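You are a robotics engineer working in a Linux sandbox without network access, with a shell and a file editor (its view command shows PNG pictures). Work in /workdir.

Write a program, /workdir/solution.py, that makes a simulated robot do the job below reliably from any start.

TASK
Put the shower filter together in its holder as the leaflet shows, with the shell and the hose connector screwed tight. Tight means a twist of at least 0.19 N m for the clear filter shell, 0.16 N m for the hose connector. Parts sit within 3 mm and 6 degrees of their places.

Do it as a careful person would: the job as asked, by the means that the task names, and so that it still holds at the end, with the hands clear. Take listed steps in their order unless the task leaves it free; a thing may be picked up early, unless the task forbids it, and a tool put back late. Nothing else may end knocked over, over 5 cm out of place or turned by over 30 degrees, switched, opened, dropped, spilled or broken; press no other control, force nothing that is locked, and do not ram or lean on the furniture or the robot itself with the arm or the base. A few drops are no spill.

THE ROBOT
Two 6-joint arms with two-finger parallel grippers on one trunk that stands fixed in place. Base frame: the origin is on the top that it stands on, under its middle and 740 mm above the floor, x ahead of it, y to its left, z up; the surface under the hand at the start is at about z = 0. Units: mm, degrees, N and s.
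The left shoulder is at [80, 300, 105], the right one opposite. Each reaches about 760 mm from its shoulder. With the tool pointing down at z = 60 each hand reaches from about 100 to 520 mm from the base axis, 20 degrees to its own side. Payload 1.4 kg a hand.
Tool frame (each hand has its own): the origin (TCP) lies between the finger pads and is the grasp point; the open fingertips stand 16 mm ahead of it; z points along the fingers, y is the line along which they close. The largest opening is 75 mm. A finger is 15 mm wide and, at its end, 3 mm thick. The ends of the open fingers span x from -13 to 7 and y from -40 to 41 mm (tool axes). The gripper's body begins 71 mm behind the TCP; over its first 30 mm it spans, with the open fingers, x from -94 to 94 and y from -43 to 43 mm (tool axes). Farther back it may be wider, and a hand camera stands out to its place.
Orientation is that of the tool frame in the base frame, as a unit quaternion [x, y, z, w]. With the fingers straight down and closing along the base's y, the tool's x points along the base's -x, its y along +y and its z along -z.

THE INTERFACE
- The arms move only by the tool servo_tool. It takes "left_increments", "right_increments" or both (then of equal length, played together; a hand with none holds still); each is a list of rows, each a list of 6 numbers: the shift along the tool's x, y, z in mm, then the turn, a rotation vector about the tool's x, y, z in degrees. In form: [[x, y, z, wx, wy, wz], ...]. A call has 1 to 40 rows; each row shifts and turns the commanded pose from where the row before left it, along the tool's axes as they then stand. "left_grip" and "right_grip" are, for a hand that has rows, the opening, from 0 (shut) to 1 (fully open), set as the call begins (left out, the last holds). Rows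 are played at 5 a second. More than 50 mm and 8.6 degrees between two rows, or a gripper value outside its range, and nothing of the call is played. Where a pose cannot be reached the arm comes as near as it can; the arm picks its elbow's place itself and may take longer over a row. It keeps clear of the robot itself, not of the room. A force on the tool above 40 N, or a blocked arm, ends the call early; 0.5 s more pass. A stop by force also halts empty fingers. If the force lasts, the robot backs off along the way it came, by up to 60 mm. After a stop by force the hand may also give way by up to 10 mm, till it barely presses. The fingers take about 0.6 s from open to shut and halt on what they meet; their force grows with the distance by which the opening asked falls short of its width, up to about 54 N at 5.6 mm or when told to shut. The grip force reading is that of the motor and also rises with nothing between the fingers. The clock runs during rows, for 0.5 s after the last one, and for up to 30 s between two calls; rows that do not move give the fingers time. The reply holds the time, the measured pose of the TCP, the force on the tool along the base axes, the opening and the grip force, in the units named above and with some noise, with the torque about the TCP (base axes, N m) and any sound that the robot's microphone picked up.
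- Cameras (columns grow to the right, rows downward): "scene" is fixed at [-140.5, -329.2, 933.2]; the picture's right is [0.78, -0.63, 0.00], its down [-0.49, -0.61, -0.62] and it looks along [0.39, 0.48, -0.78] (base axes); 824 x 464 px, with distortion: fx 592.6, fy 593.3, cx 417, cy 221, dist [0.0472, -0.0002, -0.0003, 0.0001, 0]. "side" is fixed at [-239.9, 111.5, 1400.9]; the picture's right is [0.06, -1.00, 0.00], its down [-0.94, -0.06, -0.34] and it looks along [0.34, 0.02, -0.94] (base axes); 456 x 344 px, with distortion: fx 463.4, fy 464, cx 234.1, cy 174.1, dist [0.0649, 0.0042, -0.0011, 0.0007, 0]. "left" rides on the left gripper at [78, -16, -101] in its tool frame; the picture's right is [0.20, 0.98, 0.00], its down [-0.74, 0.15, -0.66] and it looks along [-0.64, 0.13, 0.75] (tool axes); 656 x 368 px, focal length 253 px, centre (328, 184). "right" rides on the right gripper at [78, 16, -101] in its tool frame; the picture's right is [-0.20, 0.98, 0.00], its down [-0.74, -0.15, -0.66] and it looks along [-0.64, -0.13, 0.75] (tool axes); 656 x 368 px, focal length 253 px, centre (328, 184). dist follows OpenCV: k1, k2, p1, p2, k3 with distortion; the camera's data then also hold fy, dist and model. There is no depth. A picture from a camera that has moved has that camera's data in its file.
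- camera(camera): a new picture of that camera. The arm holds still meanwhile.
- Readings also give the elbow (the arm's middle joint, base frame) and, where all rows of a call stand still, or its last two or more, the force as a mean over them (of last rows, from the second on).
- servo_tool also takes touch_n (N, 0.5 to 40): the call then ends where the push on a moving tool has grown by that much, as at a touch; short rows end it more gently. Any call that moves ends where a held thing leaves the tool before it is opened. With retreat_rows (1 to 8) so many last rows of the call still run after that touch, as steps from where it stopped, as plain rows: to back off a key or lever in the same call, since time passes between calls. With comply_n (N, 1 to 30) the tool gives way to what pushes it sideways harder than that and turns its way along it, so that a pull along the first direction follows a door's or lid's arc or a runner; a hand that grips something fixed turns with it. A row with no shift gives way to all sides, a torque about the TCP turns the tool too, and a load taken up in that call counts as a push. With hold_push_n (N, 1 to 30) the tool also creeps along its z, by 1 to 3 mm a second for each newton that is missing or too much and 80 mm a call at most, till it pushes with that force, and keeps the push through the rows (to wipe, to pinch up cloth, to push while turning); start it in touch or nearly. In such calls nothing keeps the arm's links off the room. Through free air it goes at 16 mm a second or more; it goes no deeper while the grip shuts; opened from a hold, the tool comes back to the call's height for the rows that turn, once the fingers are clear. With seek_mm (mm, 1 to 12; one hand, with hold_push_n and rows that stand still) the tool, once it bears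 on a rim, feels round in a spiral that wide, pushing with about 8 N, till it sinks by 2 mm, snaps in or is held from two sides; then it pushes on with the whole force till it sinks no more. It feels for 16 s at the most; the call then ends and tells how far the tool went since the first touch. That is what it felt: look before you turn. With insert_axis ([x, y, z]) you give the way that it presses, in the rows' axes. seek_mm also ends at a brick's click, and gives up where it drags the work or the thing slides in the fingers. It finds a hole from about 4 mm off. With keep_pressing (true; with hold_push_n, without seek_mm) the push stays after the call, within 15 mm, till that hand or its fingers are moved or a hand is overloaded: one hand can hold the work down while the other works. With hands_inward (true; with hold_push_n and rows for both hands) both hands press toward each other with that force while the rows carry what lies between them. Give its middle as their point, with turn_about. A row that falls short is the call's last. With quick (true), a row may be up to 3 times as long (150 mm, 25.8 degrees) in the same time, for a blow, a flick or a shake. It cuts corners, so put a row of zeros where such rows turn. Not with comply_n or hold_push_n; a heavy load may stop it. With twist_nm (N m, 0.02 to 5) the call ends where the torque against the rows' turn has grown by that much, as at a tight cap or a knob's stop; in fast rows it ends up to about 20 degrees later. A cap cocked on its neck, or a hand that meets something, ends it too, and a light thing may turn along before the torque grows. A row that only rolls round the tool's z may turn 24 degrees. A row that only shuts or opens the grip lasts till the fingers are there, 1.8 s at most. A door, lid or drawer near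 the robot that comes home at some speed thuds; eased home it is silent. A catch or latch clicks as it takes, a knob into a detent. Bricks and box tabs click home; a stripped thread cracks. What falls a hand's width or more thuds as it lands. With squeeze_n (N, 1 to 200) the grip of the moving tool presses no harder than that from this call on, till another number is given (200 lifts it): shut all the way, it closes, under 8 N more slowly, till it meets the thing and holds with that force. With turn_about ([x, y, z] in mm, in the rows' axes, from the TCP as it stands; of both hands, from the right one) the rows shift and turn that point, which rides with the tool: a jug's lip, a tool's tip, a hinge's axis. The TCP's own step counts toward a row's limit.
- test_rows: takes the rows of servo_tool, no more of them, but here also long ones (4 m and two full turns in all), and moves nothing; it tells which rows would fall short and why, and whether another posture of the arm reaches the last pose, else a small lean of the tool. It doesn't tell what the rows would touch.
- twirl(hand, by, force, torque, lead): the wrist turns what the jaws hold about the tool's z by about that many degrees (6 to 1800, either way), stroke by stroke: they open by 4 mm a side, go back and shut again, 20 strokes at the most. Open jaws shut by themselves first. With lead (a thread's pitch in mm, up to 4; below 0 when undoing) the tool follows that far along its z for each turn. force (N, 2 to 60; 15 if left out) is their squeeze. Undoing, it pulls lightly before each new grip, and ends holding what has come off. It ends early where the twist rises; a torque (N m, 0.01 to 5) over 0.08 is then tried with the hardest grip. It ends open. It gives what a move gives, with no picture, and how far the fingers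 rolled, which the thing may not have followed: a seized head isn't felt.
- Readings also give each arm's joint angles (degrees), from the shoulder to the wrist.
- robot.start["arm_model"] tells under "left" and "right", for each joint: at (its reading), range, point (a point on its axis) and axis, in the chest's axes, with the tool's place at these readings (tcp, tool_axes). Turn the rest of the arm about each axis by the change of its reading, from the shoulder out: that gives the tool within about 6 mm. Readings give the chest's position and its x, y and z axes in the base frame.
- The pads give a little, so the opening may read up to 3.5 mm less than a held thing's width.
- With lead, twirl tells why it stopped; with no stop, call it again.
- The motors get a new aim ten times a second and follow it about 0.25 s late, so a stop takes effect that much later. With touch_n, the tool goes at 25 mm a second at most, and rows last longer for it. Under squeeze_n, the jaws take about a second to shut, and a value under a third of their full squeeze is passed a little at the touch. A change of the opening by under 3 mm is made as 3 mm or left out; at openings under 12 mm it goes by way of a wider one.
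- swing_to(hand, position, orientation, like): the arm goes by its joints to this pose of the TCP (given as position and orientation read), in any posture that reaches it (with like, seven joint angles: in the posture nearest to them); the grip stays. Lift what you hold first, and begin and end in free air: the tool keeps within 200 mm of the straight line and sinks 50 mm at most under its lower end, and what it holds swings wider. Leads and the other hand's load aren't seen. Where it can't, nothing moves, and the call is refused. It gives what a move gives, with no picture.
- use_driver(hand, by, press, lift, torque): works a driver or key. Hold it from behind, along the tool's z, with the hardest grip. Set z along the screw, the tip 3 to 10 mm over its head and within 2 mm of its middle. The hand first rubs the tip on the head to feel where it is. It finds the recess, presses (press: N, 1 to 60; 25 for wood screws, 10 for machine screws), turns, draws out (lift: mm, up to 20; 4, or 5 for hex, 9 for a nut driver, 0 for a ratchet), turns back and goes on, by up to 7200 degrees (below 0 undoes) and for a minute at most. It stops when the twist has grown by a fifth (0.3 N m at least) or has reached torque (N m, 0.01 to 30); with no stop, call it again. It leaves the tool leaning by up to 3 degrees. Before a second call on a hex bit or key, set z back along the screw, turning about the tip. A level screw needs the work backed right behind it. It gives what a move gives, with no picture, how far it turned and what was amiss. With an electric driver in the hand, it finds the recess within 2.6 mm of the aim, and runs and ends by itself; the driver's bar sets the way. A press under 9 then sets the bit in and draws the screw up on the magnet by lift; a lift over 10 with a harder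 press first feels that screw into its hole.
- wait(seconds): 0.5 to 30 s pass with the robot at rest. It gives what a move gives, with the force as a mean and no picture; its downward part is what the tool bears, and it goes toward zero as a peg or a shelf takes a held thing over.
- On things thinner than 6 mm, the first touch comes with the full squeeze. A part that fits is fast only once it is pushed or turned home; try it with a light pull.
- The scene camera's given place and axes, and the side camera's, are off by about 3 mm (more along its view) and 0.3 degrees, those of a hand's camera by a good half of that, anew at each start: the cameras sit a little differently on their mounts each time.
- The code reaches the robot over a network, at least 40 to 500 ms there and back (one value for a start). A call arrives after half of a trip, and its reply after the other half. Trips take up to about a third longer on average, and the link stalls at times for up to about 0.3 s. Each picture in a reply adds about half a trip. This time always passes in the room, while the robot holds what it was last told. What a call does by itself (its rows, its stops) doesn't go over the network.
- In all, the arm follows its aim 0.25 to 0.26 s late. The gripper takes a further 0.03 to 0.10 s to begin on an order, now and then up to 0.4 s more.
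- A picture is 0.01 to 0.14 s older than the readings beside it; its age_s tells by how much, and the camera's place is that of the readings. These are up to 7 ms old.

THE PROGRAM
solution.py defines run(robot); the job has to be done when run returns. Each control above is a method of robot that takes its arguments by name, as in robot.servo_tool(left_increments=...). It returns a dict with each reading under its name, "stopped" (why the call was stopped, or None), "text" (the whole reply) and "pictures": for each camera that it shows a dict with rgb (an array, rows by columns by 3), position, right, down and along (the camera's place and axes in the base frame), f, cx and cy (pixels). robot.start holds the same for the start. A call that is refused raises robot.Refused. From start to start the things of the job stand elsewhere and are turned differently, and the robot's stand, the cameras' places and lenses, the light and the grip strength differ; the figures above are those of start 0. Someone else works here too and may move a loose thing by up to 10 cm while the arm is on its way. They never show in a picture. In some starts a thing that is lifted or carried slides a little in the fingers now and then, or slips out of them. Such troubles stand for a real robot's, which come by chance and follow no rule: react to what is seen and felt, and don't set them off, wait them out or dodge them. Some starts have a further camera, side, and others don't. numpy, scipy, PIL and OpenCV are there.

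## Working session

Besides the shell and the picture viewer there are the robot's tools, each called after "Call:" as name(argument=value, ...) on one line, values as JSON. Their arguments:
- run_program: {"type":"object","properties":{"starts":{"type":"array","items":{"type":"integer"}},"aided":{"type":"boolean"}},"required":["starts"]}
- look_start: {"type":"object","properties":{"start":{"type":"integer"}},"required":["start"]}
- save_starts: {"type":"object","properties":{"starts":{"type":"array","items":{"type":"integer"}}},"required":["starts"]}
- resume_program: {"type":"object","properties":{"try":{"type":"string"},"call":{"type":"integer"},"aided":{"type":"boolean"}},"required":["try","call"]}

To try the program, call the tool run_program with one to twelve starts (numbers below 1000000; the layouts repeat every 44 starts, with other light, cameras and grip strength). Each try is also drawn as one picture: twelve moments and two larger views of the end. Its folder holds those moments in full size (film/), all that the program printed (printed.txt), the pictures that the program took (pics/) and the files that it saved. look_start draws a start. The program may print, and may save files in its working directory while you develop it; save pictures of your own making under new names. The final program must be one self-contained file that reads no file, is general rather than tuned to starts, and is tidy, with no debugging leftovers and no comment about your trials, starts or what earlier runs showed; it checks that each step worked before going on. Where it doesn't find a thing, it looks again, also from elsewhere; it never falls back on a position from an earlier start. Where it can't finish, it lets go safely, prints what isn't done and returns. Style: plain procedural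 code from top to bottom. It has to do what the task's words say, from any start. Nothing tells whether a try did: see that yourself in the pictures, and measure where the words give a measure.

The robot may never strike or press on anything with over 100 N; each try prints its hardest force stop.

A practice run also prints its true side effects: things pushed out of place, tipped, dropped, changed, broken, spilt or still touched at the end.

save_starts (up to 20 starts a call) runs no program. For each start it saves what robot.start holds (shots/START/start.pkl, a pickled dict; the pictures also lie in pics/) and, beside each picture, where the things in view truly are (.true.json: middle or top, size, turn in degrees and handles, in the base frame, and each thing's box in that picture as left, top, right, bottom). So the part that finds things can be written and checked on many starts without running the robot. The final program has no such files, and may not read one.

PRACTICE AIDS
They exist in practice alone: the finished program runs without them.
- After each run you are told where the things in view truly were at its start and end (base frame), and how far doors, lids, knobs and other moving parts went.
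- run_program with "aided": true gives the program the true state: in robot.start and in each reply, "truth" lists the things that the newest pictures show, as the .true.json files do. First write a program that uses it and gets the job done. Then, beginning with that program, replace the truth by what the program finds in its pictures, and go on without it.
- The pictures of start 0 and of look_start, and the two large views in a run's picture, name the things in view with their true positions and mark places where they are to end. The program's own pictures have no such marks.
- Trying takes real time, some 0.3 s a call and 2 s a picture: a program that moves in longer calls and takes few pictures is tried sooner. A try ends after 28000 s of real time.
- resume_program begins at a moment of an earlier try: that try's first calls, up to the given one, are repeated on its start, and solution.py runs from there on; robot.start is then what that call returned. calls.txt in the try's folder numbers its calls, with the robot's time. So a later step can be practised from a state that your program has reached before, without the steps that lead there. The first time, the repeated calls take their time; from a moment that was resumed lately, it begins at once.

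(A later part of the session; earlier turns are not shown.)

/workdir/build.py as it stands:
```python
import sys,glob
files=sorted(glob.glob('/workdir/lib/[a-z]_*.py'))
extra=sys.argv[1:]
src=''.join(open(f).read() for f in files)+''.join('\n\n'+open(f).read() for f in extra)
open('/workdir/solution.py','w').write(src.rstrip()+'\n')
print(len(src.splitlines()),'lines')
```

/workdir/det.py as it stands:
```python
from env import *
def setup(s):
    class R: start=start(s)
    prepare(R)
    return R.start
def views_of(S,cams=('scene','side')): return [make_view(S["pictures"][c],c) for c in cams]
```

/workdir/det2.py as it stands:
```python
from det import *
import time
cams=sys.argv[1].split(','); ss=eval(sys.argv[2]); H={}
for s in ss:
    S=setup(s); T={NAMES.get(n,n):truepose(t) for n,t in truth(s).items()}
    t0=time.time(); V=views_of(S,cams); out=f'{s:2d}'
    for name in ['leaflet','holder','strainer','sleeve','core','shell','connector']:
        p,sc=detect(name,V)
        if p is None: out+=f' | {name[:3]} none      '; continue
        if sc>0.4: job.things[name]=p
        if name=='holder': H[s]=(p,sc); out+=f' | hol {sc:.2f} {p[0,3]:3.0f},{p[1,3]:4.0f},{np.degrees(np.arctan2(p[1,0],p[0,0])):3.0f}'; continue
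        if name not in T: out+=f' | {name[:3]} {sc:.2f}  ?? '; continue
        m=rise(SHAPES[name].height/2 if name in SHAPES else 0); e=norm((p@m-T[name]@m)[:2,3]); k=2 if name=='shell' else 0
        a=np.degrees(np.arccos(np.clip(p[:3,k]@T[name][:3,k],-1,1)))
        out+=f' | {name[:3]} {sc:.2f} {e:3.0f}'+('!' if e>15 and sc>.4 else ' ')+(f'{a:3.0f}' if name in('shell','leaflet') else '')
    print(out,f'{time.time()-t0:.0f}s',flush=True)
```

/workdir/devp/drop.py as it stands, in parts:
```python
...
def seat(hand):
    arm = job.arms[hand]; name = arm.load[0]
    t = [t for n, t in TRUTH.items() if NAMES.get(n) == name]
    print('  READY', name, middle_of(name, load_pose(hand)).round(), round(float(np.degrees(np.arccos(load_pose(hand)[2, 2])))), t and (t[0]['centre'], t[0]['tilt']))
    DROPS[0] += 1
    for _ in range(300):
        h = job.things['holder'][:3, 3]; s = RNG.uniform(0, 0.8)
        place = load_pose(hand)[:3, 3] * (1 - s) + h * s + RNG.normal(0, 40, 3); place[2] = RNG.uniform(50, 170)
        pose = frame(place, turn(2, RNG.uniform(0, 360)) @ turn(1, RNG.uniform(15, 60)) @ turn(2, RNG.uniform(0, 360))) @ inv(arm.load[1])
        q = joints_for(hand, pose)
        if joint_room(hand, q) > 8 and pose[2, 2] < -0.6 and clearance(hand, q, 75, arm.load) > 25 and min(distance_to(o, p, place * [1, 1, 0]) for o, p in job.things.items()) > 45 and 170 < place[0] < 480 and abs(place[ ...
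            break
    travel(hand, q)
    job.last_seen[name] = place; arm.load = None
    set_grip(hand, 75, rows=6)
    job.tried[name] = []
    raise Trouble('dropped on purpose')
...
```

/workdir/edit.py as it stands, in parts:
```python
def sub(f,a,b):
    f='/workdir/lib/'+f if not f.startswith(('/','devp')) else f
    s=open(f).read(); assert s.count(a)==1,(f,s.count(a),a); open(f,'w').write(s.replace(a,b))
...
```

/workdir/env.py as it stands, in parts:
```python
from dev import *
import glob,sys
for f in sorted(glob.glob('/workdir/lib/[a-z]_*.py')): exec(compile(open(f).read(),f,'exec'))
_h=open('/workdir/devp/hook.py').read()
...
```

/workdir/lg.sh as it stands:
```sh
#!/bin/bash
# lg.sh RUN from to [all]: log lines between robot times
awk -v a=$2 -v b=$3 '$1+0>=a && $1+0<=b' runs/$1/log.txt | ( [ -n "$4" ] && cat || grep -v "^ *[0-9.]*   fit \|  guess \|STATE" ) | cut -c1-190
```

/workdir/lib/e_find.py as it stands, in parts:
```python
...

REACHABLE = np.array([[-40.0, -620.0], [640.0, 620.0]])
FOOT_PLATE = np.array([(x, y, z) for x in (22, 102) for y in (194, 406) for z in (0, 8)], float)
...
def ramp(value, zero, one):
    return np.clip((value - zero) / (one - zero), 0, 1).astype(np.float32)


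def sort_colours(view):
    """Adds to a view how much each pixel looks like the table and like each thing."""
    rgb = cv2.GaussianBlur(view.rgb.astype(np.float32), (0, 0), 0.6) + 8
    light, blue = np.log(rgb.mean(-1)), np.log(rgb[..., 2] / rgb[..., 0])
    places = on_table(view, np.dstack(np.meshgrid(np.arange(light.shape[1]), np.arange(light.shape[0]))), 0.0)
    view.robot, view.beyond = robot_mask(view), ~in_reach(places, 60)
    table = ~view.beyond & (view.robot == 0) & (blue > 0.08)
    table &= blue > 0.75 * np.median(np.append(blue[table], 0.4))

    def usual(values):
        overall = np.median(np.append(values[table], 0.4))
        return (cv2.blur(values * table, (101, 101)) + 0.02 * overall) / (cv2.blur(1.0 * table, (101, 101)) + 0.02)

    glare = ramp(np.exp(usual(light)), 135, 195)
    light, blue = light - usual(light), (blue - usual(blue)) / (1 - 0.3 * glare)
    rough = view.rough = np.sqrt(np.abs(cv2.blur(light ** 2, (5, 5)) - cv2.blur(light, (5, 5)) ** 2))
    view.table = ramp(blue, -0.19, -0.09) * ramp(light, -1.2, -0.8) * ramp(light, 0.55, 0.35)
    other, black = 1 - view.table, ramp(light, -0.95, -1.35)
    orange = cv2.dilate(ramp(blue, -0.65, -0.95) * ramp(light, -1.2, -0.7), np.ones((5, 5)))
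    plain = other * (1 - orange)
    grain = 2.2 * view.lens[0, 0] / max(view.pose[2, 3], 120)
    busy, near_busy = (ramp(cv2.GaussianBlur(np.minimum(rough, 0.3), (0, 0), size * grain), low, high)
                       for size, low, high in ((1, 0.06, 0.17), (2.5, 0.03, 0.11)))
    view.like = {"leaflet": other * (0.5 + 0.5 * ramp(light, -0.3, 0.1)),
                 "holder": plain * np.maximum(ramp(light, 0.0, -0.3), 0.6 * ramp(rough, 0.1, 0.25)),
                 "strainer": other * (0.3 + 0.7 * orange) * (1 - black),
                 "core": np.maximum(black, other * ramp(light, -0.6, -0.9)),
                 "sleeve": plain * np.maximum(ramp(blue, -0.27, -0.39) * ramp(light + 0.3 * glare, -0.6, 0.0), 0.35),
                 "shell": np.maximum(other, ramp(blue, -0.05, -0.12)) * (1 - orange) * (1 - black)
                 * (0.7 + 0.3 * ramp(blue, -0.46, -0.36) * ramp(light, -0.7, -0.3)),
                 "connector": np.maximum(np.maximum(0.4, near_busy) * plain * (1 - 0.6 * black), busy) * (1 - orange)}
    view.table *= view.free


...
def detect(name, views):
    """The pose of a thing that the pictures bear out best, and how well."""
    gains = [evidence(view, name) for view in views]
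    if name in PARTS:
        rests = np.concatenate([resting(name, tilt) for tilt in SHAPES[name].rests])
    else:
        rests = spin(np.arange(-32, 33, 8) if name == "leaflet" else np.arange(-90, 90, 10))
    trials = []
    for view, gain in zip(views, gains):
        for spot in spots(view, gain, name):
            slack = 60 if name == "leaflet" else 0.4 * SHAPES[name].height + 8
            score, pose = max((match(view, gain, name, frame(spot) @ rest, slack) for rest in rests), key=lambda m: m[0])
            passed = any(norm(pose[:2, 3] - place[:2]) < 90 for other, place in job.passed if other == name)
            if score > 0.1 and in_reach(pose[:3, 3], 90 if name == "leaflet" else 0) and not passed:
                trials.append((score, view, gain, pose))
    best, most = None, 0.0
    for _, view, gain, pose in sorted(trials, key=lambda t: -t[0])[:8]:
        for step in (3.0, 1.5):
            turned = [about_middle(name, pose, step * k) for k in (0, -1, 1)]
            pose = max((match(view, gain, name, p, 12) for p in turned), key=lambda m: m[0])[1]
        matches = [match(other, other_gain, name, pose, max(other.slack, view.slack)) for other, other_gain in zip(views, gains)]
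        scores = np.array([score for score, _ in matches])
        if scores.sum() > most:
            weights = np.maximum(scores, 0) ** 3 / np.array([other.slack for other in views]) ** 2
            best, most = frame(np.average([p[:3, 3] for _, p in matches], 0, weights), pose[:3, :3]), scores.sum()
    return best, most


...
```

```bash
cd /workdir && export OMP_NUM_THREADS=1; sed -i 's/REACHABLE = np.array(\[\[-40.0, -620.0\], \[640.0, 620.0\]\])/REACHABLE = np.array([[-40.0, -620.0], [690.0, 620.0]])/' lib/e_find.py; sed -i 's/in_reach(pose\[:3, 3\], 90 if name == "leaflet" else 0)/in_reach(pose[:3, 3], 40 if name == "leaflet" else 0)/; s/~in_reach(places, 60)/~in_reach(places, 40)/' lib/e_find.py; grep -n "in_reach\|REACHABLE" lib/*.py; (python3 det2.py scene,side "range(44)" > o1.txt 2>&1 & python3 det2.py scene "range(44)" > o2.txt 2>&1; wait); cat o1.txt; grep -c '!' o2.txt; grep '!\|none' o2.txt
```

```text
lib/e_find.py:3:REACHABLE = np.array([[-40.0, -620.0], [690.0, 620.0]])
lib/e_find.py:55:def in_reach(places, more=0):
lib/e_find.py:57:    low, high = np.maximum(REACHABLE[0] - [0, more], bench()[0]), np.minimum(REACHABLE[1] + more, bench()[1])
lib/e_find.py:70:    view.robot, view.beyond = robot_mask(view), ~in_reach(places, 40)
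lib/e_find.py:192:            if score > 0.1 and in_reach(pose[:3, 3], 40 if name == "leaflet" else 0) and not passed:
 0 | lea 1.42   0   0 | hol 1.08 251, 136,  2 | str 1.19   8  | sle 1.09   6  | cor 0.84   6  | she 0.75   3   5 | con 1.59   4  5s
 1 | lea 0.63   9   2 | hol 0.83 301,-155, -2 | str 1.41   4  | sle 0.72   5  | cor 1.12   5  | she 1.29   9 175 | con 0.70 300! 5s
 2 | lea 1.42   4   0 | hol 1.00 251, -13,  7 | str 0.81   2  | sle 0.72   3  | cor 0.98   3  | she 1.40   6   2 | con 1.54   4  4s
 3 | lea 0.50   5   0 | hol 0.66 301, -57,  2 | str 0.45   4  | sle 0.67   3  | cor 1.07   5  | she 1.47   6   2 | con 1.58   9  4s
 4 | lea 0.64   1   0 | hol 1.06 298, -10,  7 | str 0.34   3  | sle 1.05   5  | cor 1.10   5  | she 0.79  26! 90 | con 1.15   4  4s
 5 | lea 1.15   6   0 | hol 1.24 300, 239, -4 | str 1.22   5  | sle 1.16   5  | cor 0.74   3  | she 1.18  35! 90 | con 1.49   2  6s
 6 | lea 0.99   6   2 | hol 1.19 249,  47,  6 | str 1.39   8  | sle 0.69   7  | cor 0.70  38! | she 1.60   7   4 | con 1.22   8  5s
 7 | lea 1.22   5   0 | hol 1.26 204,  90, -3 | str 1.63   1  | sle 1.25   1  | cor 1.15   2  | she 1.53   2   3 | con 1.59   6  5s
 8 | lea 0.65   9   0 | hol 0.88 301, -16,  3 | str 1.30   8  | sle 0.49   8  | cor 0.59   6  | she 1.15  27! 90 | con 1.42   8  4s
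 9 | lea 1.14   7   0 | hol 1.16 249,  37,  0 | str 1.00  16! | sle 1.35   8  | cor 0.84   9  | she 1.08  35! 90 | con 1.55   3  4s
10 | lea 1.07   7   1 | hol 1.22 303, 132,  2 | str 1.22   8  | sle 0.80   9  | cor 1.08   9  | she 1.36  23! 90 | con 1.44   9  6s
11 | lea 0.86  13   0 | hol 1.33 258, -10, -4 | str 1.30   4  | sle 1.31   5  | cor 1.14   5  | she 1.25  22! 90 | con 1.64   5  4s
12 | lea 0.53  10   0 | hol 0.73 254,  87, -2 | str 1.49   7  | sle 1.08   2  | cor 0.75 1003! | she 1.00   4   2 | con 1.43   3  4s
13 | lea 0.90   7   0 | hol 1.35 307,  41,  0 | str 1.34   6  | sle 0.90   6  | cor 0.77   6  | she 1.40   6   1 | con 1.50   9  5s
14 | lea 1.10  14   1 | hol 1.24 308,  44, -4 | str 1.17   8  | sle 0.54   5  | cor 0.94   7  | she 0.97   4   2 | con 0.65  12  4s
15 | lea 0.69  10   1 | hol 1.03 306,-160,  0 | str 0.99  12  | sle 1.23   4  | cor 0.73   2  | she 0.53 703!165 | con 1.13 210! 5s
16 | lea 0.89   6   1 | hol 1.05 301,  34, -4 | str 1.65   7  | sle 1.01   6  | cor 0.73   7  | she 1.55   9   2 | con 0.79   8  4s
17 | lea 1.08   7   2 | hol 1.20 304, -56, -3 | str 1.25   5  | sle 1.16   4  | cor 1.22   5  | she 1.46   6   2 | con 1.57   9  5s
18 | lea 0.99   3   2 | hol 1.24 253,  -4, -3 | str 1.44   7  | sle 0.61   1  | cor 1.22   4  | she 1.28  32! 90 | con 1.58   6  4s
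19 | lea 0.54   9   1 | hol 1.15 311,  42, -6 | str 1.52   7  | sle 0.51   4  | cor 0.64  15  | she 1.50   3  88 | con 1.52   8  4s
20 | lea 0.75   6   2 | hol 1.09 302, -11,  2 | str 1.36   1  | sle 1.36   0  | cor 1.01   1  | she 0.73   2   3 | con 1.62   1  7s
21 | lea 0.65   4   0 | hol 1.37 298,  41, -4 | str 1.25   6  | sle 1.31   5  | cor 0.49   3  | she 1.27  27! 90 | con 1.57   2  4s
22 | lea 0.68   8   2 | hol 1.31 302, -69,  2 | str 1.24  18! | sle 0.31  46  | cor 0.44   6  | she 1.27  16! 90 | con 1.48  12  6s
23 | lea 1.17   7   2 | hol 1.23 306,  90,  2 | str 1.55   2  | sle 1.05   3  | cor 1.16   4  | she 1.21  19! 90 | con 0.81   3  5s
24 | lea 0.82   5   1 | hol 0.99 246,  92,  0 | str 1.63   3  | sle 0.94   4  | cor 1.18   7  | she 1.63   1   0 | con 1.39  10  4s
25 | lea 0.59   8   2 | hol 0.86 304, 137,  2 | str 1.36  14  | sle 0.73   1  | cor 0.51   3  | she 1.55  10   2 | con 1.08   7  4s
26 | lea 0.72   7   0 | hol 1.33 305,  -6,  3 | str 1.02  11  | sle 0.50   2  | cor 0.96   3  | she 1.50   4 179 | con 1.60   3  6s
27 | lea 0.57   5   1 | hol 1.27 301,  40,  2 | str 1.24   3  | sle 1.04   4  | cor 1.17   5  | she 1.25  22! 90 | con 1.52   3  5s
28 | lea 0.78   6   0 | hol 1.11 302,  94, -2 | str 1.39   4  | sle 1.07   4  | cor 0.95   3  | she 1.43   4  88 | con 1.47   6  6s
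29 | lea 0.82   3   1 | hol 1.26 305,  88,  2 | str 1.26   2  | sle 1.13   3  | cor 0.32   8  | she 1.14  19! 90 | con 1.48   5  5s
30 | lea 1.17   6   1 | hol 1.13 248,  94, -3 | str 1.43   7  | sle 1.40   3  | cor 1.03   7  | she 1.31   4   2 | con 1.60   4  5s
31 | lea 1.21   8   0 | hol 1.12 257,  90,  0 | str 1.21   2  | sle 0.72   1  | cor 1.10   6  | she 1.30   4   4 | con 1.48   7  4s
32 | lea 0.52   6   0 | hol 1.16 301,  40,  2 | str 1.00   2  | sle 1.32   1  | cor 1.16   3  | she 1.46   3   0 | con 1.51   1  5s
33 | lea 0.66   2   3 | hol 0.82 302, 141,  2 | str 1.52   1  | sle 1.21   1  | cor 1.03   1  | she 1.50   0  90 | con 1.23   3  4s
34 | lea 1.45   3   1 | hol 1.34 302, 141,  2 | str 1.40   3  | sle 0.83   4  | cor 0.75   8  | she 0.35  28  90 | con 1.54   2  5s
35 | lea 0.99   2   1 | hol 1.06 246,  94, -3 | str 1.47   8  | sle 1.18   9  | cor 0.99   5  | she 0.98  31! 90 | con 1.57   8  4s
36 | lea 0.79   5   1 | hol 0.83 256,  89,  0 | str 1.29   3  | sle 1.39   1  | cor 0.86   1  | she 1.11   1   0 | con 1.60   2  4s
37 | lea 0.15  25   2 | hol 0.43 306, 136,-10 | str 0.68   6  | sle 1.04 576! | cor 0.49 760! | she 1.30  10 179 | con 1.02 521! 4s
38 | lea 0.60   4   1 | hol 0.87 298,-162, -3 | str 0.46   5  | sle 0.91 847! | cor 1.04  12  | she 1.19   6   2 | con 1.28   8  5s
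39 | lea 0.69   5   1 | hol 1.26 301,  91,  2 | str 0.99  11  | sle 0.57   3  | cor 0.96   1  | she 1.66   2   4 | con 1.30   9  4s
40 | lea 0.84   9   5 | hol 1.05 257,  42,-10 | str 1.21   5  | sle 1.32   6  | cor 1.00   5  | she 1.54  10   2 | con 0.79   4  4s
41 | lea 0.74   7   1 | hol 1.10 305,  40,  0 | str 1.34   2  | sle 1.05   3  | cor 0.88   4  | she 0.85   7   3 | con 1.42   5  4s
42 | lea 1.18  13   0 | hol 1.28 307, -62, -8 | str 0.83   9  | sle 0.53   5  | cor 0.79   6  | she 1.41   5   4 | con 0.77   8  4s
43 | lea 0.73   5   1 | hol 0.83 250,  38,  0 | str 0.99   5  | sle 0.67   7  | cor 0.99   9  | she 1.47   5   3 | con 1.36  11  4s
42
 0 | lea 0.63   3   2 | hol 0.56 253, 133, -2 | str 0.85   9  | sle 0.72   7  | cor 0.50   9  | she none       | con 0.86   5  2s
 1 | lea none       | hol none       | str 0.87   4  | sle 0.76  29! | cor 0.77  36! | she 0.75  11 175 | con 0.70 168! 3s
 2 | lea 0.67  26!  2 | hol 0.54 250,  -7, -6 | str 0.78   2  | sle 0.61   3  | cor 0.59   4  | she 0.80  16! 90 | con 0.83   1  2s
 3 | lea none       | hol none       | str 0.12   2  | sle 0.49 203! | cor 0.68  36! | she 0.67  10 170 | con 0.83  21! 2s
 4 | lea 0.23  11   1 | hol 0.59 296,  -5,  7 | str none       | sle 0.52 567! | cor 0.60  13  | she 0.53  29! 90 | con 0.60 140! 3s
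 5 | lea 0.72  14   2 | hol 0.62 300, 241,  3 | str 0.77   5  | sle 0.49   6  | cor 0.69  30! | she 0.53  32! 90 | con 0.76   7  3s
 6 | lea 0.34 225  37 | hol 0.61 251,  48,  2 | str 0.90   7  | sle 0.56 295! | cor 0.80  38! | she 0.81   7   4 | con 0.56 147! 3s
 7 | lea 0.58  17!  2 | hol 0.68 206,  89, -3 | str 0.86   3  | sle 0.60   1  | cor 0.60   4  | she 0.84  13 178 | con 0.87   1  3s
 8 | lea 0.23 198  27 | hol 0.21 301,  -3,  3 | str 0.83   9  | sle 0.58 628! | cor 0.23  74  | she 0.58  13   7 | con 0.78  11  3s
 9 | lea 0.32  31   4 | hol 0.53 251,  26, -6 | str 0.90  16! | sle 0.54 442! | cor 0.58  13  | she 0.57  47! 90 | con 0.54 292! 4s
10 | lea 0.67  18!  1 | hol 0.73 301, 129, -2 | str 0.80   8  | sle 0.15   7  | cor 0.63  10  | she 0.87  23! 90 | con 0.84  10  2s
11 | lea 0.25 169  32 | hol 0.67 258,  -6, -4 | str 0.91   3  | sle 0.56 427! | cor 0.66  26! | she 0.61  35! 90 | con 0.90   3  4s
12 | lea none       | hol none       | str 0.85  10  | sle 0.59 432! | cor 0.75 1003! | she 0.46  54! 90 | con 0.76  11  2s
13 | lea 0.28  13   1 | hol 0.60 307,  41,  0 | str 0.87   6  | sle 0.54 244! | cor 0.38 399  | she 0.73   6   1 | con 0.57 409! 3s
14 | lea 0.33 115  36 | hol 0.63 304,  51,  2 | str 0.89   8  | sle 0.57 302! | cor 0.64  22! | she 0.36  33  90 | con 0.51 305! 3s
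15 | lea 0.40  42! 20 | hol 0.43 309,-162,  3 | str 0.60  19! | sle 0.69   6  | cor 0.56  30! | she 0.53 703!165 | con 0.60 209! 3s
16 | lea 0.23 104  28 | hol 0.46 290,  32,-10 | str 0.87  12  | sle 0.53 360! | cor none       | she 0.82  13   3 | con 0.60 348! 2s
17 | lea 0.39   9   0 | hol 0.67 304, -56, -3 | str 0.89   5  | sle 0.54 203! | cor 0.71   4  | she 0.73   4   4 | con 0.85  11  3s
18 | lea 0.37  15   2 | hol 0.63 256,   1, -3 | str 0.92   9  | sle 0.59 691! | cor 0.65   6  | she 0.59  39! 90 | con 0.52 477! 4s
19 | lea 0.25 230  43 | hol 0.65 314,  44, -6 | str 0.91   9  | sle 0.56 589! | cor 0.66  15  | she 0.81   4  88 | con 0.77  11  3s
20 | lea 0.23  43  20 | hol 0.57 303, -13,  2 | str 0.86   2  | sle 0.67   2  | cor 0.79  30! | she 0.30 266 150 | con 0.53 318! 4s
21 | lea 0.28   9   2 | hol 0.61 291,  44,-17 | str 0.89   6  | sle 0.80   7  | cor 0.36 358  | she 0.58  45! 90 | con 0.83   6  4s
22 | lea 0.28 154  42 | hol 0.68 301, -79,  6 | str 0.87  19! | sle 0.56 295! | cor 0.45 605! | she 0.64  28! 90 | con 0.62 334! 3s
23 | lea 0.77   8   2 | hol 0.68 305,  89,  2 | str 0.88   4  | sle 0.39   4  | cor 0.70   5  | she 0.56  14  90 | con 0.53 142! 2s
24 | lea 0.39 179  27 | hol 0.44 251,  89, 57 | str 0.92   5  | sle 0.51 318! | cor 0.36  38  | she 0.85   3   0 | con 0.56  78! 3s
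25 | lea none       | hol 0.33 306, 123,  2 | str 0.89  17! | sle 0.29 681  | cor 0.17  66  | she 0.73  20!  2 | con 0.75 185! 3s
26 | lea 0.29  24   6 | hol 0.69 308,   0,  3 | str 0.72  11  | sle 0.59 497! | cor 0.49  36! | she 0.77   2 179 | con 0.87  12  3s
27 | lea 0.11   5   3 | hol 0.63 303,  42,  2 | str 0.86   3  | sle 0.63 389! | cor 0.62   4  | she 0.57  20! 90 | con 0.76   3  4s
28 | lea 0.26  80  35 | hol 0.44 298,  93,-48 | str 0.80   6  | sle 0.57 358! | cor 0.29 438  | she 0.65  34! 90 | con 0.59 222! 3s
29 | lea 0.28   3   1 | hol 0.61 307,  88,  2 | str 0.81   3  | sle 0.58 430! | cor 0.31 394  | she 0.64  31! 90 | con 0.59 115! 3s
31 | lea 0.45  10   2 | hol 0.57 261,  84,  4 | str 0.50   6  | sle 0.16   6  | cor 0.38   9  | she 0.61  30! 90 | con 0.84  10  3s
32 | lea none       | hol 0.53 299,  44,  0 | str 0.41  16! | sle 0.66  14  | cor 0.75  22! | she 0.71  17!172 | con 0.80   4  4s
33 | lea 0.26 252  33 | hol 0.36 296, 133, -6 | str 0.69   7  | sle 0.64   5  | cor 0.55  20! | she 0.65  20! 76 | con 0.83   1  3s
34 | lea 0.60  14   0 | hol 0.70 308, 139,  2 | str 0.91   4  | sle 0.20   5  | cor 0.61  10  | she 0.56  28! 90 | con 0.83   6  3s
35 | lea 0.36   0   2 | hol 0.51 243,  95, -4 | str 0.83  10  | sle 0.56 492! | cor 0.41   6  | she 0.41  32! 90 | con 0.62 131! 3s
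36 | lea 0.11   3   0 | hol 0.32 513,-130, 55 | str 0.53   6  | sle 0.70   6  | cor 0.76  25! | she 0.50  33! 90 | con 0.75 229! 3s
37 | lea none       | hol none       | str none       | sle 0.64 585! | cor 0.83  33! | she 0.69   6   5 | con 0.83   6  3s
38 | lea 0.23  37  30 | hol 0.22 296,-166,  0 | str none       | sle 0.82  12  | cor 0.75  18! | she 0.64  57! 90 | con 0.65  59! 5s
39 | lea 0.32 191  46 | hol 0.57 298,  93,  4 | str 0.51  14  | sle 0.61 674! | cor 0.56  29! | she 0.86  15 179 | con 0.58 378! 3s
40 | lea 0.36  19   4 | hol 0.53 263,  50,-10 | str 0.70   4  | sle 0.72   9  | cor 0.50  31! | she 0.81  14   8 | con 0.44 623! 3s
41 | lea 0.24   7   3 | hol 0.54 305,  40,  0 | str 0.91   2  | sle 0.59 239! | cor 0.61  25! | she 0.74   6   3 | con 0.58 189! 5s
42 | lea 0.37  15   1 | hol 0.62 310, -61, -8 | str 0.47   8  | sle 0.57 669! | cor 0.64  26! | she 0.76   4   4 | con 0.54 426! 3s
43 | lea 0.29 212  41 | hol 0.28 250,  27,-10 | str 0.50  20! | sle 0.55 380! | cor 0.74  27! | she 0.75  20!170 | con 0.63 249! 4s
```

```bash
cd /workdir; export OMP_NUM_THREADS=1; sed -i "s#glob.glob('/workdir/lib/\[a-z\]_\*.py')#glob.glob('/workdir/'+os.environ.get('LIB','lib')+'/[a-z]_*.py')#; s/^import glob,sys/import glob,sys,os/" env.py; head -3 env.py; head -5 det.py; (LIB=lib_030 python3 det2.py scene,side "range(44)" > o3.txt 2>&1 & LIB=lib_030 python3 det2.py scene "range(44)" > o4.txt 2>&1; wait); for f in o1 o3 o2 o4; do echo $f $(for k in 2 4 5 6 7 8; do cut -d'|' -f$k $f.txt | grep -c '!'; done); done
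```

```text
from dev import *
import glob,sys,os
for f in sorted(glob.glob('/workdir/'+os.environ.get('LIB','lib')+'/[a-z]_*.py')): exec(compile(open(f).read(),f,'exec'))
from env import *
def setup(s):
    class R: start=start(s)
    prepare(R)
    return R.start
o1 0 2 2 3 14 3
o3 0 2 3 2 14 2
o2 4 6 26 21 23 25
o4 3 6 25 20 23 10
```

```bash
cd /workdir && export OMP_NUM_THREADS=1; cat > e1.py <<'E'
from edit import *
sub('e_find.py','''    grain = 2.2 * view.lens[0, 0] / max(view.pose[2, 3], 120)
    busy, near_busy = (ramp(cv2.GaussianBlur(np.minimum(rough, 0.3), (0, 0), size * grain), low, high)
                       for size, low, high in ((1, 0.06, 0.17), (2.5, 0.03, 0.11)))
''','''    grain = view.lens[0, 0] / max(view.pose[2, 3], 120)
    busy, near_busy = (ramp(cv2.GaussianBlur(np.minimum(rough, 0.3), (0, 0), size * grain), low, high)
                       for size, low, high in ((2.2, 0.06, 0.17), (5.5, 0.03, 0.11)))
    chrome = np.maximum(near_busy * ramp(view.pose[2, 3], 340, 270), 0.4) * plain * (1 - 0.6 * black)
''')
sub('e_find.py','np.maximum(np.maximum(0.4, near_busy) * plain * (1 - 0.6 * black), busy) * (1 - orange)}','np.maximum(chrome, busy) * (1 - orange)}')
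E
python3 e1.py; (python3 det2.py scene,side "range(44)" > o1.txt 2>&1 & python3 det2.py scene "range(44)" > o2.txt 2>&1; wait); for f in o1 o3 o2 o4; do echo $f $(for k in 2 4 5 6 7 8; do cut -d'|' -f$k $f.txt | grep -c '!'; done); done
```

```text
o1 0 2 2 3 14 2
o3 0 2 3 2 14 2
o2 4 6 26 21 23 10
o4 3 6 25 20 23 10
```

```bash
cd /workdir && sed -i "s/^LIST = \['connector', 'strainer', 'connector'.*/LIST = ['core', 'sleeve', 'shell', 'strainer', 'core', 'sleeve', 'shell', 'strainer', 'strainer', 'core', 'sleeve', 'shell']/; /^LIST = LIST/d; s/RNG.uniform(15, 60)/RNG.uniform(10, 75 if name == 'strainer' else 35)/" devp/drop.py && python3 build.py devp/hook.py devp/wrap.py devp/drop.py
```

```text
2002 lines
```

Call:
run_program(starts=[5,17,30,42], aided=true)

```text
start 5: the program ran to its end; ended at 1490 s after 601 calls; force stops 2, the hardest at 46 N; side effects: none; picture: runs/033_start5/film.png
truly, at the start (base frame, mm): filter strainer middle [135.0, 18.0, 14.0], turned -49.0 degrees; carbon core middle [132.0, 467.0, 38.0], turned -12.0 degrees; pleated sleeve middle [409.0, -30.0, 38.0], turned 152.0 degrees; clear filter shell middle [329.0, 365.0, 29.0], turned 149.0 degrees; hose connector middle [302.0, 135.0, 18.0], turned 121.0 degrees; leaflet middle [599.0, 138.0, 133.0], turned -79.0 degrees
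truly, at the end (base frame, mm): filter strainer middle [431.0, 123.0, 14.0], turned 42.0 degrees; carbon core middle [340.0, 92.0, 13.0], turned 88.0 degrees; pleated sleeve middle [254.0, 154.0, 20.0], turned 79.0 degrees; clear filter shell middle [164.0, 103.0, 29.0], turned 102.0 degrees; hose connector middle [303.0, 136.0, 18.0], turned 119.0 degrees; leaflet middle [599.0, 138.0, 133.0], turned -79.0 degrees
Trouble: stopped in row 11 (left hand): the held thing left the tool; the commanded pose is now the measured one
ROUND 0 core fetches 1 True
Trouble: dropped on purpose
ROUND 1 sleeve fetches 1 True
Trouble: dropped on purpose
ROUND 2 shell fetches 2 True
Trouble: dropped on purpose
ROUND 3 strainer fetches 1 True
Trouble: stopped in row 5 (left hand): the held thing left the tool; the commanded pose is now the measured one
Trouble: dropped on purpose
ROUND 4 core fetches 3 True
Trouble: stopped in row 6 (left hand): the held thing left the tool; the commanded pose is now the measured one
Trouble: stopped in row 12 (left hand): the held thing left the tool; the commanded pose is now the measured one
Trouble: dropped on purpose
ROUND 5 sleeve fetches 4 True
Trouble: dropped on purpose
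ROUND 6 shell fetches 2 True
Trouble: something holds the left hand up
Trouble: dropped on purpose
ROUND 7 strainer fetches 2 True
Trouble: dropped on purpose
ROUND 8 strainer fetches 1 True
Trouble: stopped in row 9 (left hand): the force on the tool passed its limit at 44 N (the readings are from after the stop); the commanded pose is now the measured one
Trouble: stopped in row 8 (left hand): the force on the tool passed its limit at 46 N (the readings are from after the stop); the commanded pose is now the measured one
Trouble: something holds the right hand up
Trouble: stopped in row 1 (right hand): the held thing left the tool; the commanded pose is now the measured one
Trouble: dropped on purpose
ROUND 9 core fetches 5 True
Trouble: dropped on purpose
ROUND 10 sleeve fetches 1 True
Trouble: dropped on purpose
ROUND 11 shell fetches 2 True

start 17: the program ran to its end; ended at 3143 s after 1052 calls; force stops 0; side effects: sf shell on the floor; picture: runs/033_start17/film.png
truly, at the start (base frame, mm): filter strainer middle [371.0, -177.0, 14.0], turned -75.0 degrees; carbon core middle [416.0, 100.0, 38.0], turned -123.0 degrees; pleated sleeve middle [331.0, 56.0, 38.0], turned -60.0 degrees; clear filter shell middle [293.0, 188.0, 29.0], turned -106.0 degrees; hose connector middle [152.0, -141.0, 18.0], turned -148.0 degrees; leaflet middle [622.0, -22.0, 133.0], turned -81.0 degrees
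truly, at the end (base frame, mm): filter strainer middle [380.0, -35.0, 12.0], turned 74.0 degrees; carbon core middle [435.0, -15.0, 13.0], turned -145.0 degrees; pleated sleeve middle [303.0, -278.0, 20.0], turned 162.0 degrees; clear filter shell middle [-18.0, -778.0, -711.0], turned 69.0 degrees; hose connector middle [152.0, -141.0, 18.0], turned -148.0 degrees
Trouble: dropped on purpose
ROUND 0 core fetches 1 True
Trouble: dropped on purpose
ROUND 1 sleeve fetches 1 True
Trouble: dropped on purpose
ROUND 2 shell fetches 2 True
Trouble: dropped on purpose
ROUND 3 strainer fetches 1 True
Trouble: dropped on purpose
ROUND 4 core fetches 2 True
Trouble: dropped on purpose
ROUND 5 sleeve fetches 2 True
Trouble: no hand can take the shell
Trouble: no hand can take the shell
Trouble: no hand can take the shell
Trouble: the shell is nowhere to be seen
Trouble: no hand can take the shell
Trouble: the arm does not reach along its way
Trouble: dropped on purpose
ROUND 6 shell fetches 8 True
Trouble: dropped on purpose
ROUND 7 strainer fetches 1 True
Trouble: dropped on purpose
ROUND 8 strainer fetches 1 True
Trouble: dropped on purpose
ROUND 9 core fetches 2 True
Trouble: dropped on purpose
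ROUND 10 sleeve fetches 4 True
Trouble: the shell is nowhere to be seen
Trouble: the shell is nowhere to be seen
Trouble: the shell is nowhere to be seen
Trouble: the shell is nowhere to be seen
Trouble: the shell is nowhere to be seen
Trouble: the shell is nowhere to be seen
Trouble: the shell is nowhere to be seen
Trouble: the shell is nowhere to be seen
ROUND 11 shell fetches 8 False

start 30: the program ran to its end; ended at 1504 s after 658 calls; force stops 0; side effects: none; picture: runs/033_start30/film.png
truly, at the start (base frame, mm): filter strainer middle [332.0, -13.0, 14.0], turned 106.0 degrees; carbon core middle [141.0, 51.0, 38.0], turned 69.0 degrees; pleated sleeve middle [209.0, -191.0, 38.0], turned -43.0 degrees; clear filter shell middle [277.0, 270.0, 29.0], turned 138.0 degrees; hose connector middle [202.0, -86.0, 18.0], turned -101.0 degrees; leaflet middle [551.0, 42.0, 133.0], turned -97.0 degrees
truly, at the end (base frame, mm): filter strainer middle [393.0, 350.0, 14.0], turned -21.0 degrees; carbon core middle [332.0, -47.0, 13.0], turned -159.0 degrees; pleated sleeve middle [217.0, 219.0, 20.0], turned -52.0 degrees; clear filter shell middle [294.0, 294.0, 29.0], turned -142.0 degrees; hose connector middle [202.0, -85.0, 18.0], turned -101.0 degrees; leaflet middle [551.0, 42.0, 133.0], turned -97.0 degrees
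Trouble: dropped on purpose
ROUND 0 core fetches 1 True
Trouble: dropped on purpose
ROUND 1 sleeve fetches 1 True
Trouble: dropped on purpose
ROUND 2 shell fetches 3 True
Trouble: dropped on purpose
ROUND 3 strainer fetches 1 True
Trouble: dropped on purpose
ROUND 4 core fetches 1 True
Trouble: dropped on purpose
ROUND 5 sleeve fetches 2 True
Trouble: something holds the left hand up
Trouble: something holds the left hand up
Trouble: dropped on purpose
ROUND 6 shell fetches 6 True
Trouble: the fingers missed the strainer
Trouble: something holds the left hand up
Trouble: the fingers missed the strainer
Trouble: dropped on purpose
ROUND 7 strainer fetches 5 True
Trouble: dropped on purpose
ROUND 8 strainer fetches 2 True
Trouble: dropped on purpose
ROUND 9 core fetches 2 True
Trouble: dropped on purpose
ROUND 10 sleeve fetches 2 True
Trouble: dropped on purpose
ROUND 11 shell fetches 3 True

start 42: the program ran to its end; ended at 2644 s after 843 calls; force stops 0; side effects: sf shell was dropped, not set down; picture: runs/033_start42/film.png
truly, at the start (base frame, mm): filter strainer middle [134.0, -202.0, 14.0], turned -162.0 degrees; carbon core middle [275.0, 18.0, 38.0], turned -78.0 degrees; pleated sleeve middle [350.0, -271.0, 38.0], turned -36.0 degrees; clear filter shell middle [190.0, 197.0, 29.0], turned -34.0 degrees; hose connector middle [346.0, -172.0, 18.0], turned -168.0 degrees; leaflet middle [526.0, 39.0, 133.0], turned -98.0 degrees
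truly, at the end (base frame, mm): filter strainer middle [121.0, -313.0, 14.0], turned 158.0 degrees; carbon core middle [189.0, -179.0, 13.0], turned -108.0 degrees; pleated sleeve middle [192.0, -257.0, 20.0], turned 30.0 degrees; clear filter shell middle [263.0, -185.0, 29.0], turned 32.0 degrees; hose connector middle [349.0, -171.0, 18.0], turned -168.0 degrees; leaflet middle [531.0, 41.0, 133.0], turned -99.0 degrees
Trouble: dropped on purpose
ROUND 0 core fetches 1 True
Trouble: dropped on purpose
ROUND 1 sleeve fetches 1 True
Trouble: dropped on purpose
ROUND 2 shell fetches 4 True
Trouble: dropped on purpose
ROUND 3 strainer fetches 1 True
Trouble: dropped on purpose
ROUND 4 core fetches 2 True
Trouble: the sleeve has moved
Trouble: dropped on purpose
ROUND 5 sleeve fetches 4 True
Trouble: dropped on purpose
ROUND 6 shell fetches 2 True
Trouble: no hand can take the strainer
Trouble: the strainer is nowhere to be seen
Trouble: no hand can take the strainer
Trouble: the strainer is nowhere to be seen
Trouble: no hand can take the strainer
Trouble: the strainer is nowhere to be seen
Trouble: no hand can take the strainer
Trouble: the strainer is nowhere to be seen
ROUND 7 strainer fetches 8 False
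Trouble: no hand can take the strainer
Trouble: the strainer is nowhere to be seen
Trouble: no hand can take the strainer
Trouble: the strainer is nowhere to be seen
Trouble: no hand can take the strainer
Trouble: the strainer is nowhere to be seen
Trouble: no hand can take the strainer
Trouble: the strainer is nowhere to be seen
ROUND 8 strainer fetches 8 False
Trouble: dropped on purpose
ROUND 9 core fetches 2 True
Trouble: dropped on purpose
ROUND 10 sleeve fetches 1 True
Trouble: dropped on purpose
ROUND 11 shell fetches 3 True
```

```bash
cd /workdir && grep -n "ROUND\|Trouble" runs/033_start5/log.txt | cut -c1-130 | tail -18; ./lg.sh 033_start5 1010 1290 | grep -v "REPLY\|>> take\|>> inspect" | cut -c1-170
```

```text
546: 746.9 ROUND 5 sleeve fetches 4 True
611: 871.0 Trouble: dropped on purpose
612: 871.0 ROUND 6 shell fetches 2 True
644: 902.2 Trouble: something holds the left hand up
677: 955.1 Trouble: dropped on purpose
678: 955.1 ROUND 7 strainer fetches 2 True
713: 992.9 Trouble: dropped on purpose
714: 992.9 ROUND 8 strainer fetches 1 True
752:1063.4 Trouble: stopped in row 9 (left hand): the force on the tool passed its limit at 44 N (the readings are from after the 
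757:1077.4 Trouble: stopped in row 8 (left hand): the force on the tool passed its limit at 46 N (the readings are from after the 
797:1124.0 Trouble: something holds the right hand up
831:1201.4 Trouble: stopped in row 1 (right hand): the held thing left the tool; the commanded pose is now the measured one
898:1318.9 Trouble: dropped on purpose
899:1318.9 ROUND 9 core fetches 5 True
931:1397.6 Trouble: dropped on purpose
932:1397.6 ROUND 10 sleeve fetches 1 True
995:1489.6 Trouble: dropped on purpose
996:1489.6 ROUND 11 shell fetches 2 True
1025.7    settle 2.6
1027.8    see_part core 0.73 0.59
1030.0    settle 1.2
1032.7    see_part core 0.79 0.52
1034.8    settle 2.5
1043.3   >> put_down ['left'] call 419
1063.4 Trouble: stopped in row 9 (left hand): the force on the tool passed its limit at 44 N (the readings are from after the stop); the commanded pose is now the measure
1065.8   >> put_down ['left'] call 425
1077.4 Trouble: stopped in row 8 (left hand): the force on the tool passed its limit at 46 N (the readings are from after the stop); the commanded pose is now the measure
1082.3    dip [155.8 -29.9  80.7] 69.67323823922762 [4.55, 0.17, 12.14]
1084.7   >> let_go ['left'] call 433
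1108.4    see_part connector 0.47 0.6
1108.4   detect core pic 440 ['right'] 0.79 (array([108., -20.,  13.]), array([-1. ,  0.2,  0. ])) [([104.0, -25.0, 13.0], 90)]
1113.6    see_part connector -0.0 0.0
1113.6   detect core pic 442 ['right'] 0.79 (array([108., -19.,  13.]), array([-1. ,  0.2,  0. ])) [([104.0, -25.0, 13.0], 90)]
1113.6  plan core right 60 False 51 lying
1122.4    settle 16.8
1124.0 Trouble: something holds the right hand up
1128.1    see_part connector -0.0 0.0
1128.1   detect core pic 447 ['right'] 0.88 (array([109., -20.,  13.]), array([-1. ,  0.2,  0. ])) [([104.0, -25.0, 13.0], 90)]
1128.1  plan core right 60 False 49 lying
1135.2    settle 13.9
1152.6    see_part core 0.81 0.53
1156.7    settle 11.2
1176.5    see_part core 0.74 0.61
1178.6    settle 7.3
1199.8   >> put_down ['right'] call 482
1201.4 Trouble: stopped in row 1 (right hand): the held thing left the tool; the commanded pose is now the measured one
1203.8   >> find ['core'] call 484
1213.0   detect core pic 488 ['scene', 'side'] 1.32 (array([105., -41.,  13.]), array([-1. ,  0.2,  0. ])) [([97.0, -41.0, 13.0], 90)]
1221.2    see_part connector 0.0 0.0
1221.2   detect core pic 490 ['right'] 0.79 (array([101., -35.,  13.]), array([-1. ,  0.2,  0. ])) [([97.0, -41.0, 13.0], 90)]
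1221.2  plan core right 60 False 49 lying
1229.5    settle 3.1
1231.6    see_part core 0.77 0.58
1235.3    settle 1.6
1240.0    see_part core 0.73 0.52
1242.1    settle 2.1
1250.6   >> put_down ['right'] call 505
1267.8    dip [297.2 -50.7  -2.3] -7.000000000000007 [-1.34, -1.99, 1.97]
1267.8   >> let_go ['right'] call 510
1285.9    see_part connector 0.0 0.0
1285.9   detect core pic 515 ['left'] 0.71 (array([304., -45.,  38.]), array([0., 0., 1.])) [([296.0, -44.0, 38.0], 180)]
1285.9  plan core left 15 True 2 upright
```

```bash
cd /workdir && ls && wc -l lib/*.py && cat build.py && ls runs | tail -20
```

```text
bi.py
bu.py
bu2.py
build.py
cal1.pkl
cal1.py
cal2.py
cal3.py
cal4.py
cal5.py
ch1.py
ch2.py
co.py
cv.py
d1.py
d2.py
d3.py
d4.py
det.py
det2.py
dev.py
devp
e1.py
e5.py
edit.py
env.py
fr.py
hh.py
holders_0.pkl
holders_22.pkl
kin0.py
lay.py
lf.py
lf2.py
lg.sh
lib
lib_021
lib_022
lib_023
lib_026
lib_030
lk.py
log.txt
mk.py
mont.py
o1
o1.txt
o2
o2.txt
o3.txt
o4.txt
ov.py
ov2.py
pa.py
pd.py
pf.py
pics
pl.py
probe.py
probe2.py
probe3.py
probe4.py
probe5.py
probeS.pkl
pv.py
rc.py
rc2.py
rc3.py
rec.py
rm.py
runs
sh.py
shots
shp.py
sl.py
sm.sh
so.py
so2.py
solution.py
src
st.py
start0
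t1.py
t2.py
t3.py
top.py
tr.py
tt.py
v
vp.py
w1.py
w2.py
w3.py
w4.py
  164 lib/a_kin.py
  135 lib/b_things.py
  219 lib/c_motion.py
  303 lib/d_vision.py
  409 lib/e_find.py
  641 lib/f_job.py
 1871 total
import sys,glob
files=sorted(glob.glob('/workdir/lib/[a-z]_*.py'))
extra=sys.argv[1:]
src=''.join(open(f).read() for f in files)+''.join('\n\n'+open(f).read() for f in extra)
open('/workdir/solution.py','w').write(src.rstrip()+'\n')
print(len(src.splitlines()),'lines')
030_start1202
030_start1303
030_start1404
030_start1505
030_start1606
030_start1707
030_start1808
030_start1909
030_start3
030_start43
030_start8
031_start13
031_start1606
031_start2
031_start8
032_start2
033_start17
033_start30
033_start42
033_start5
```

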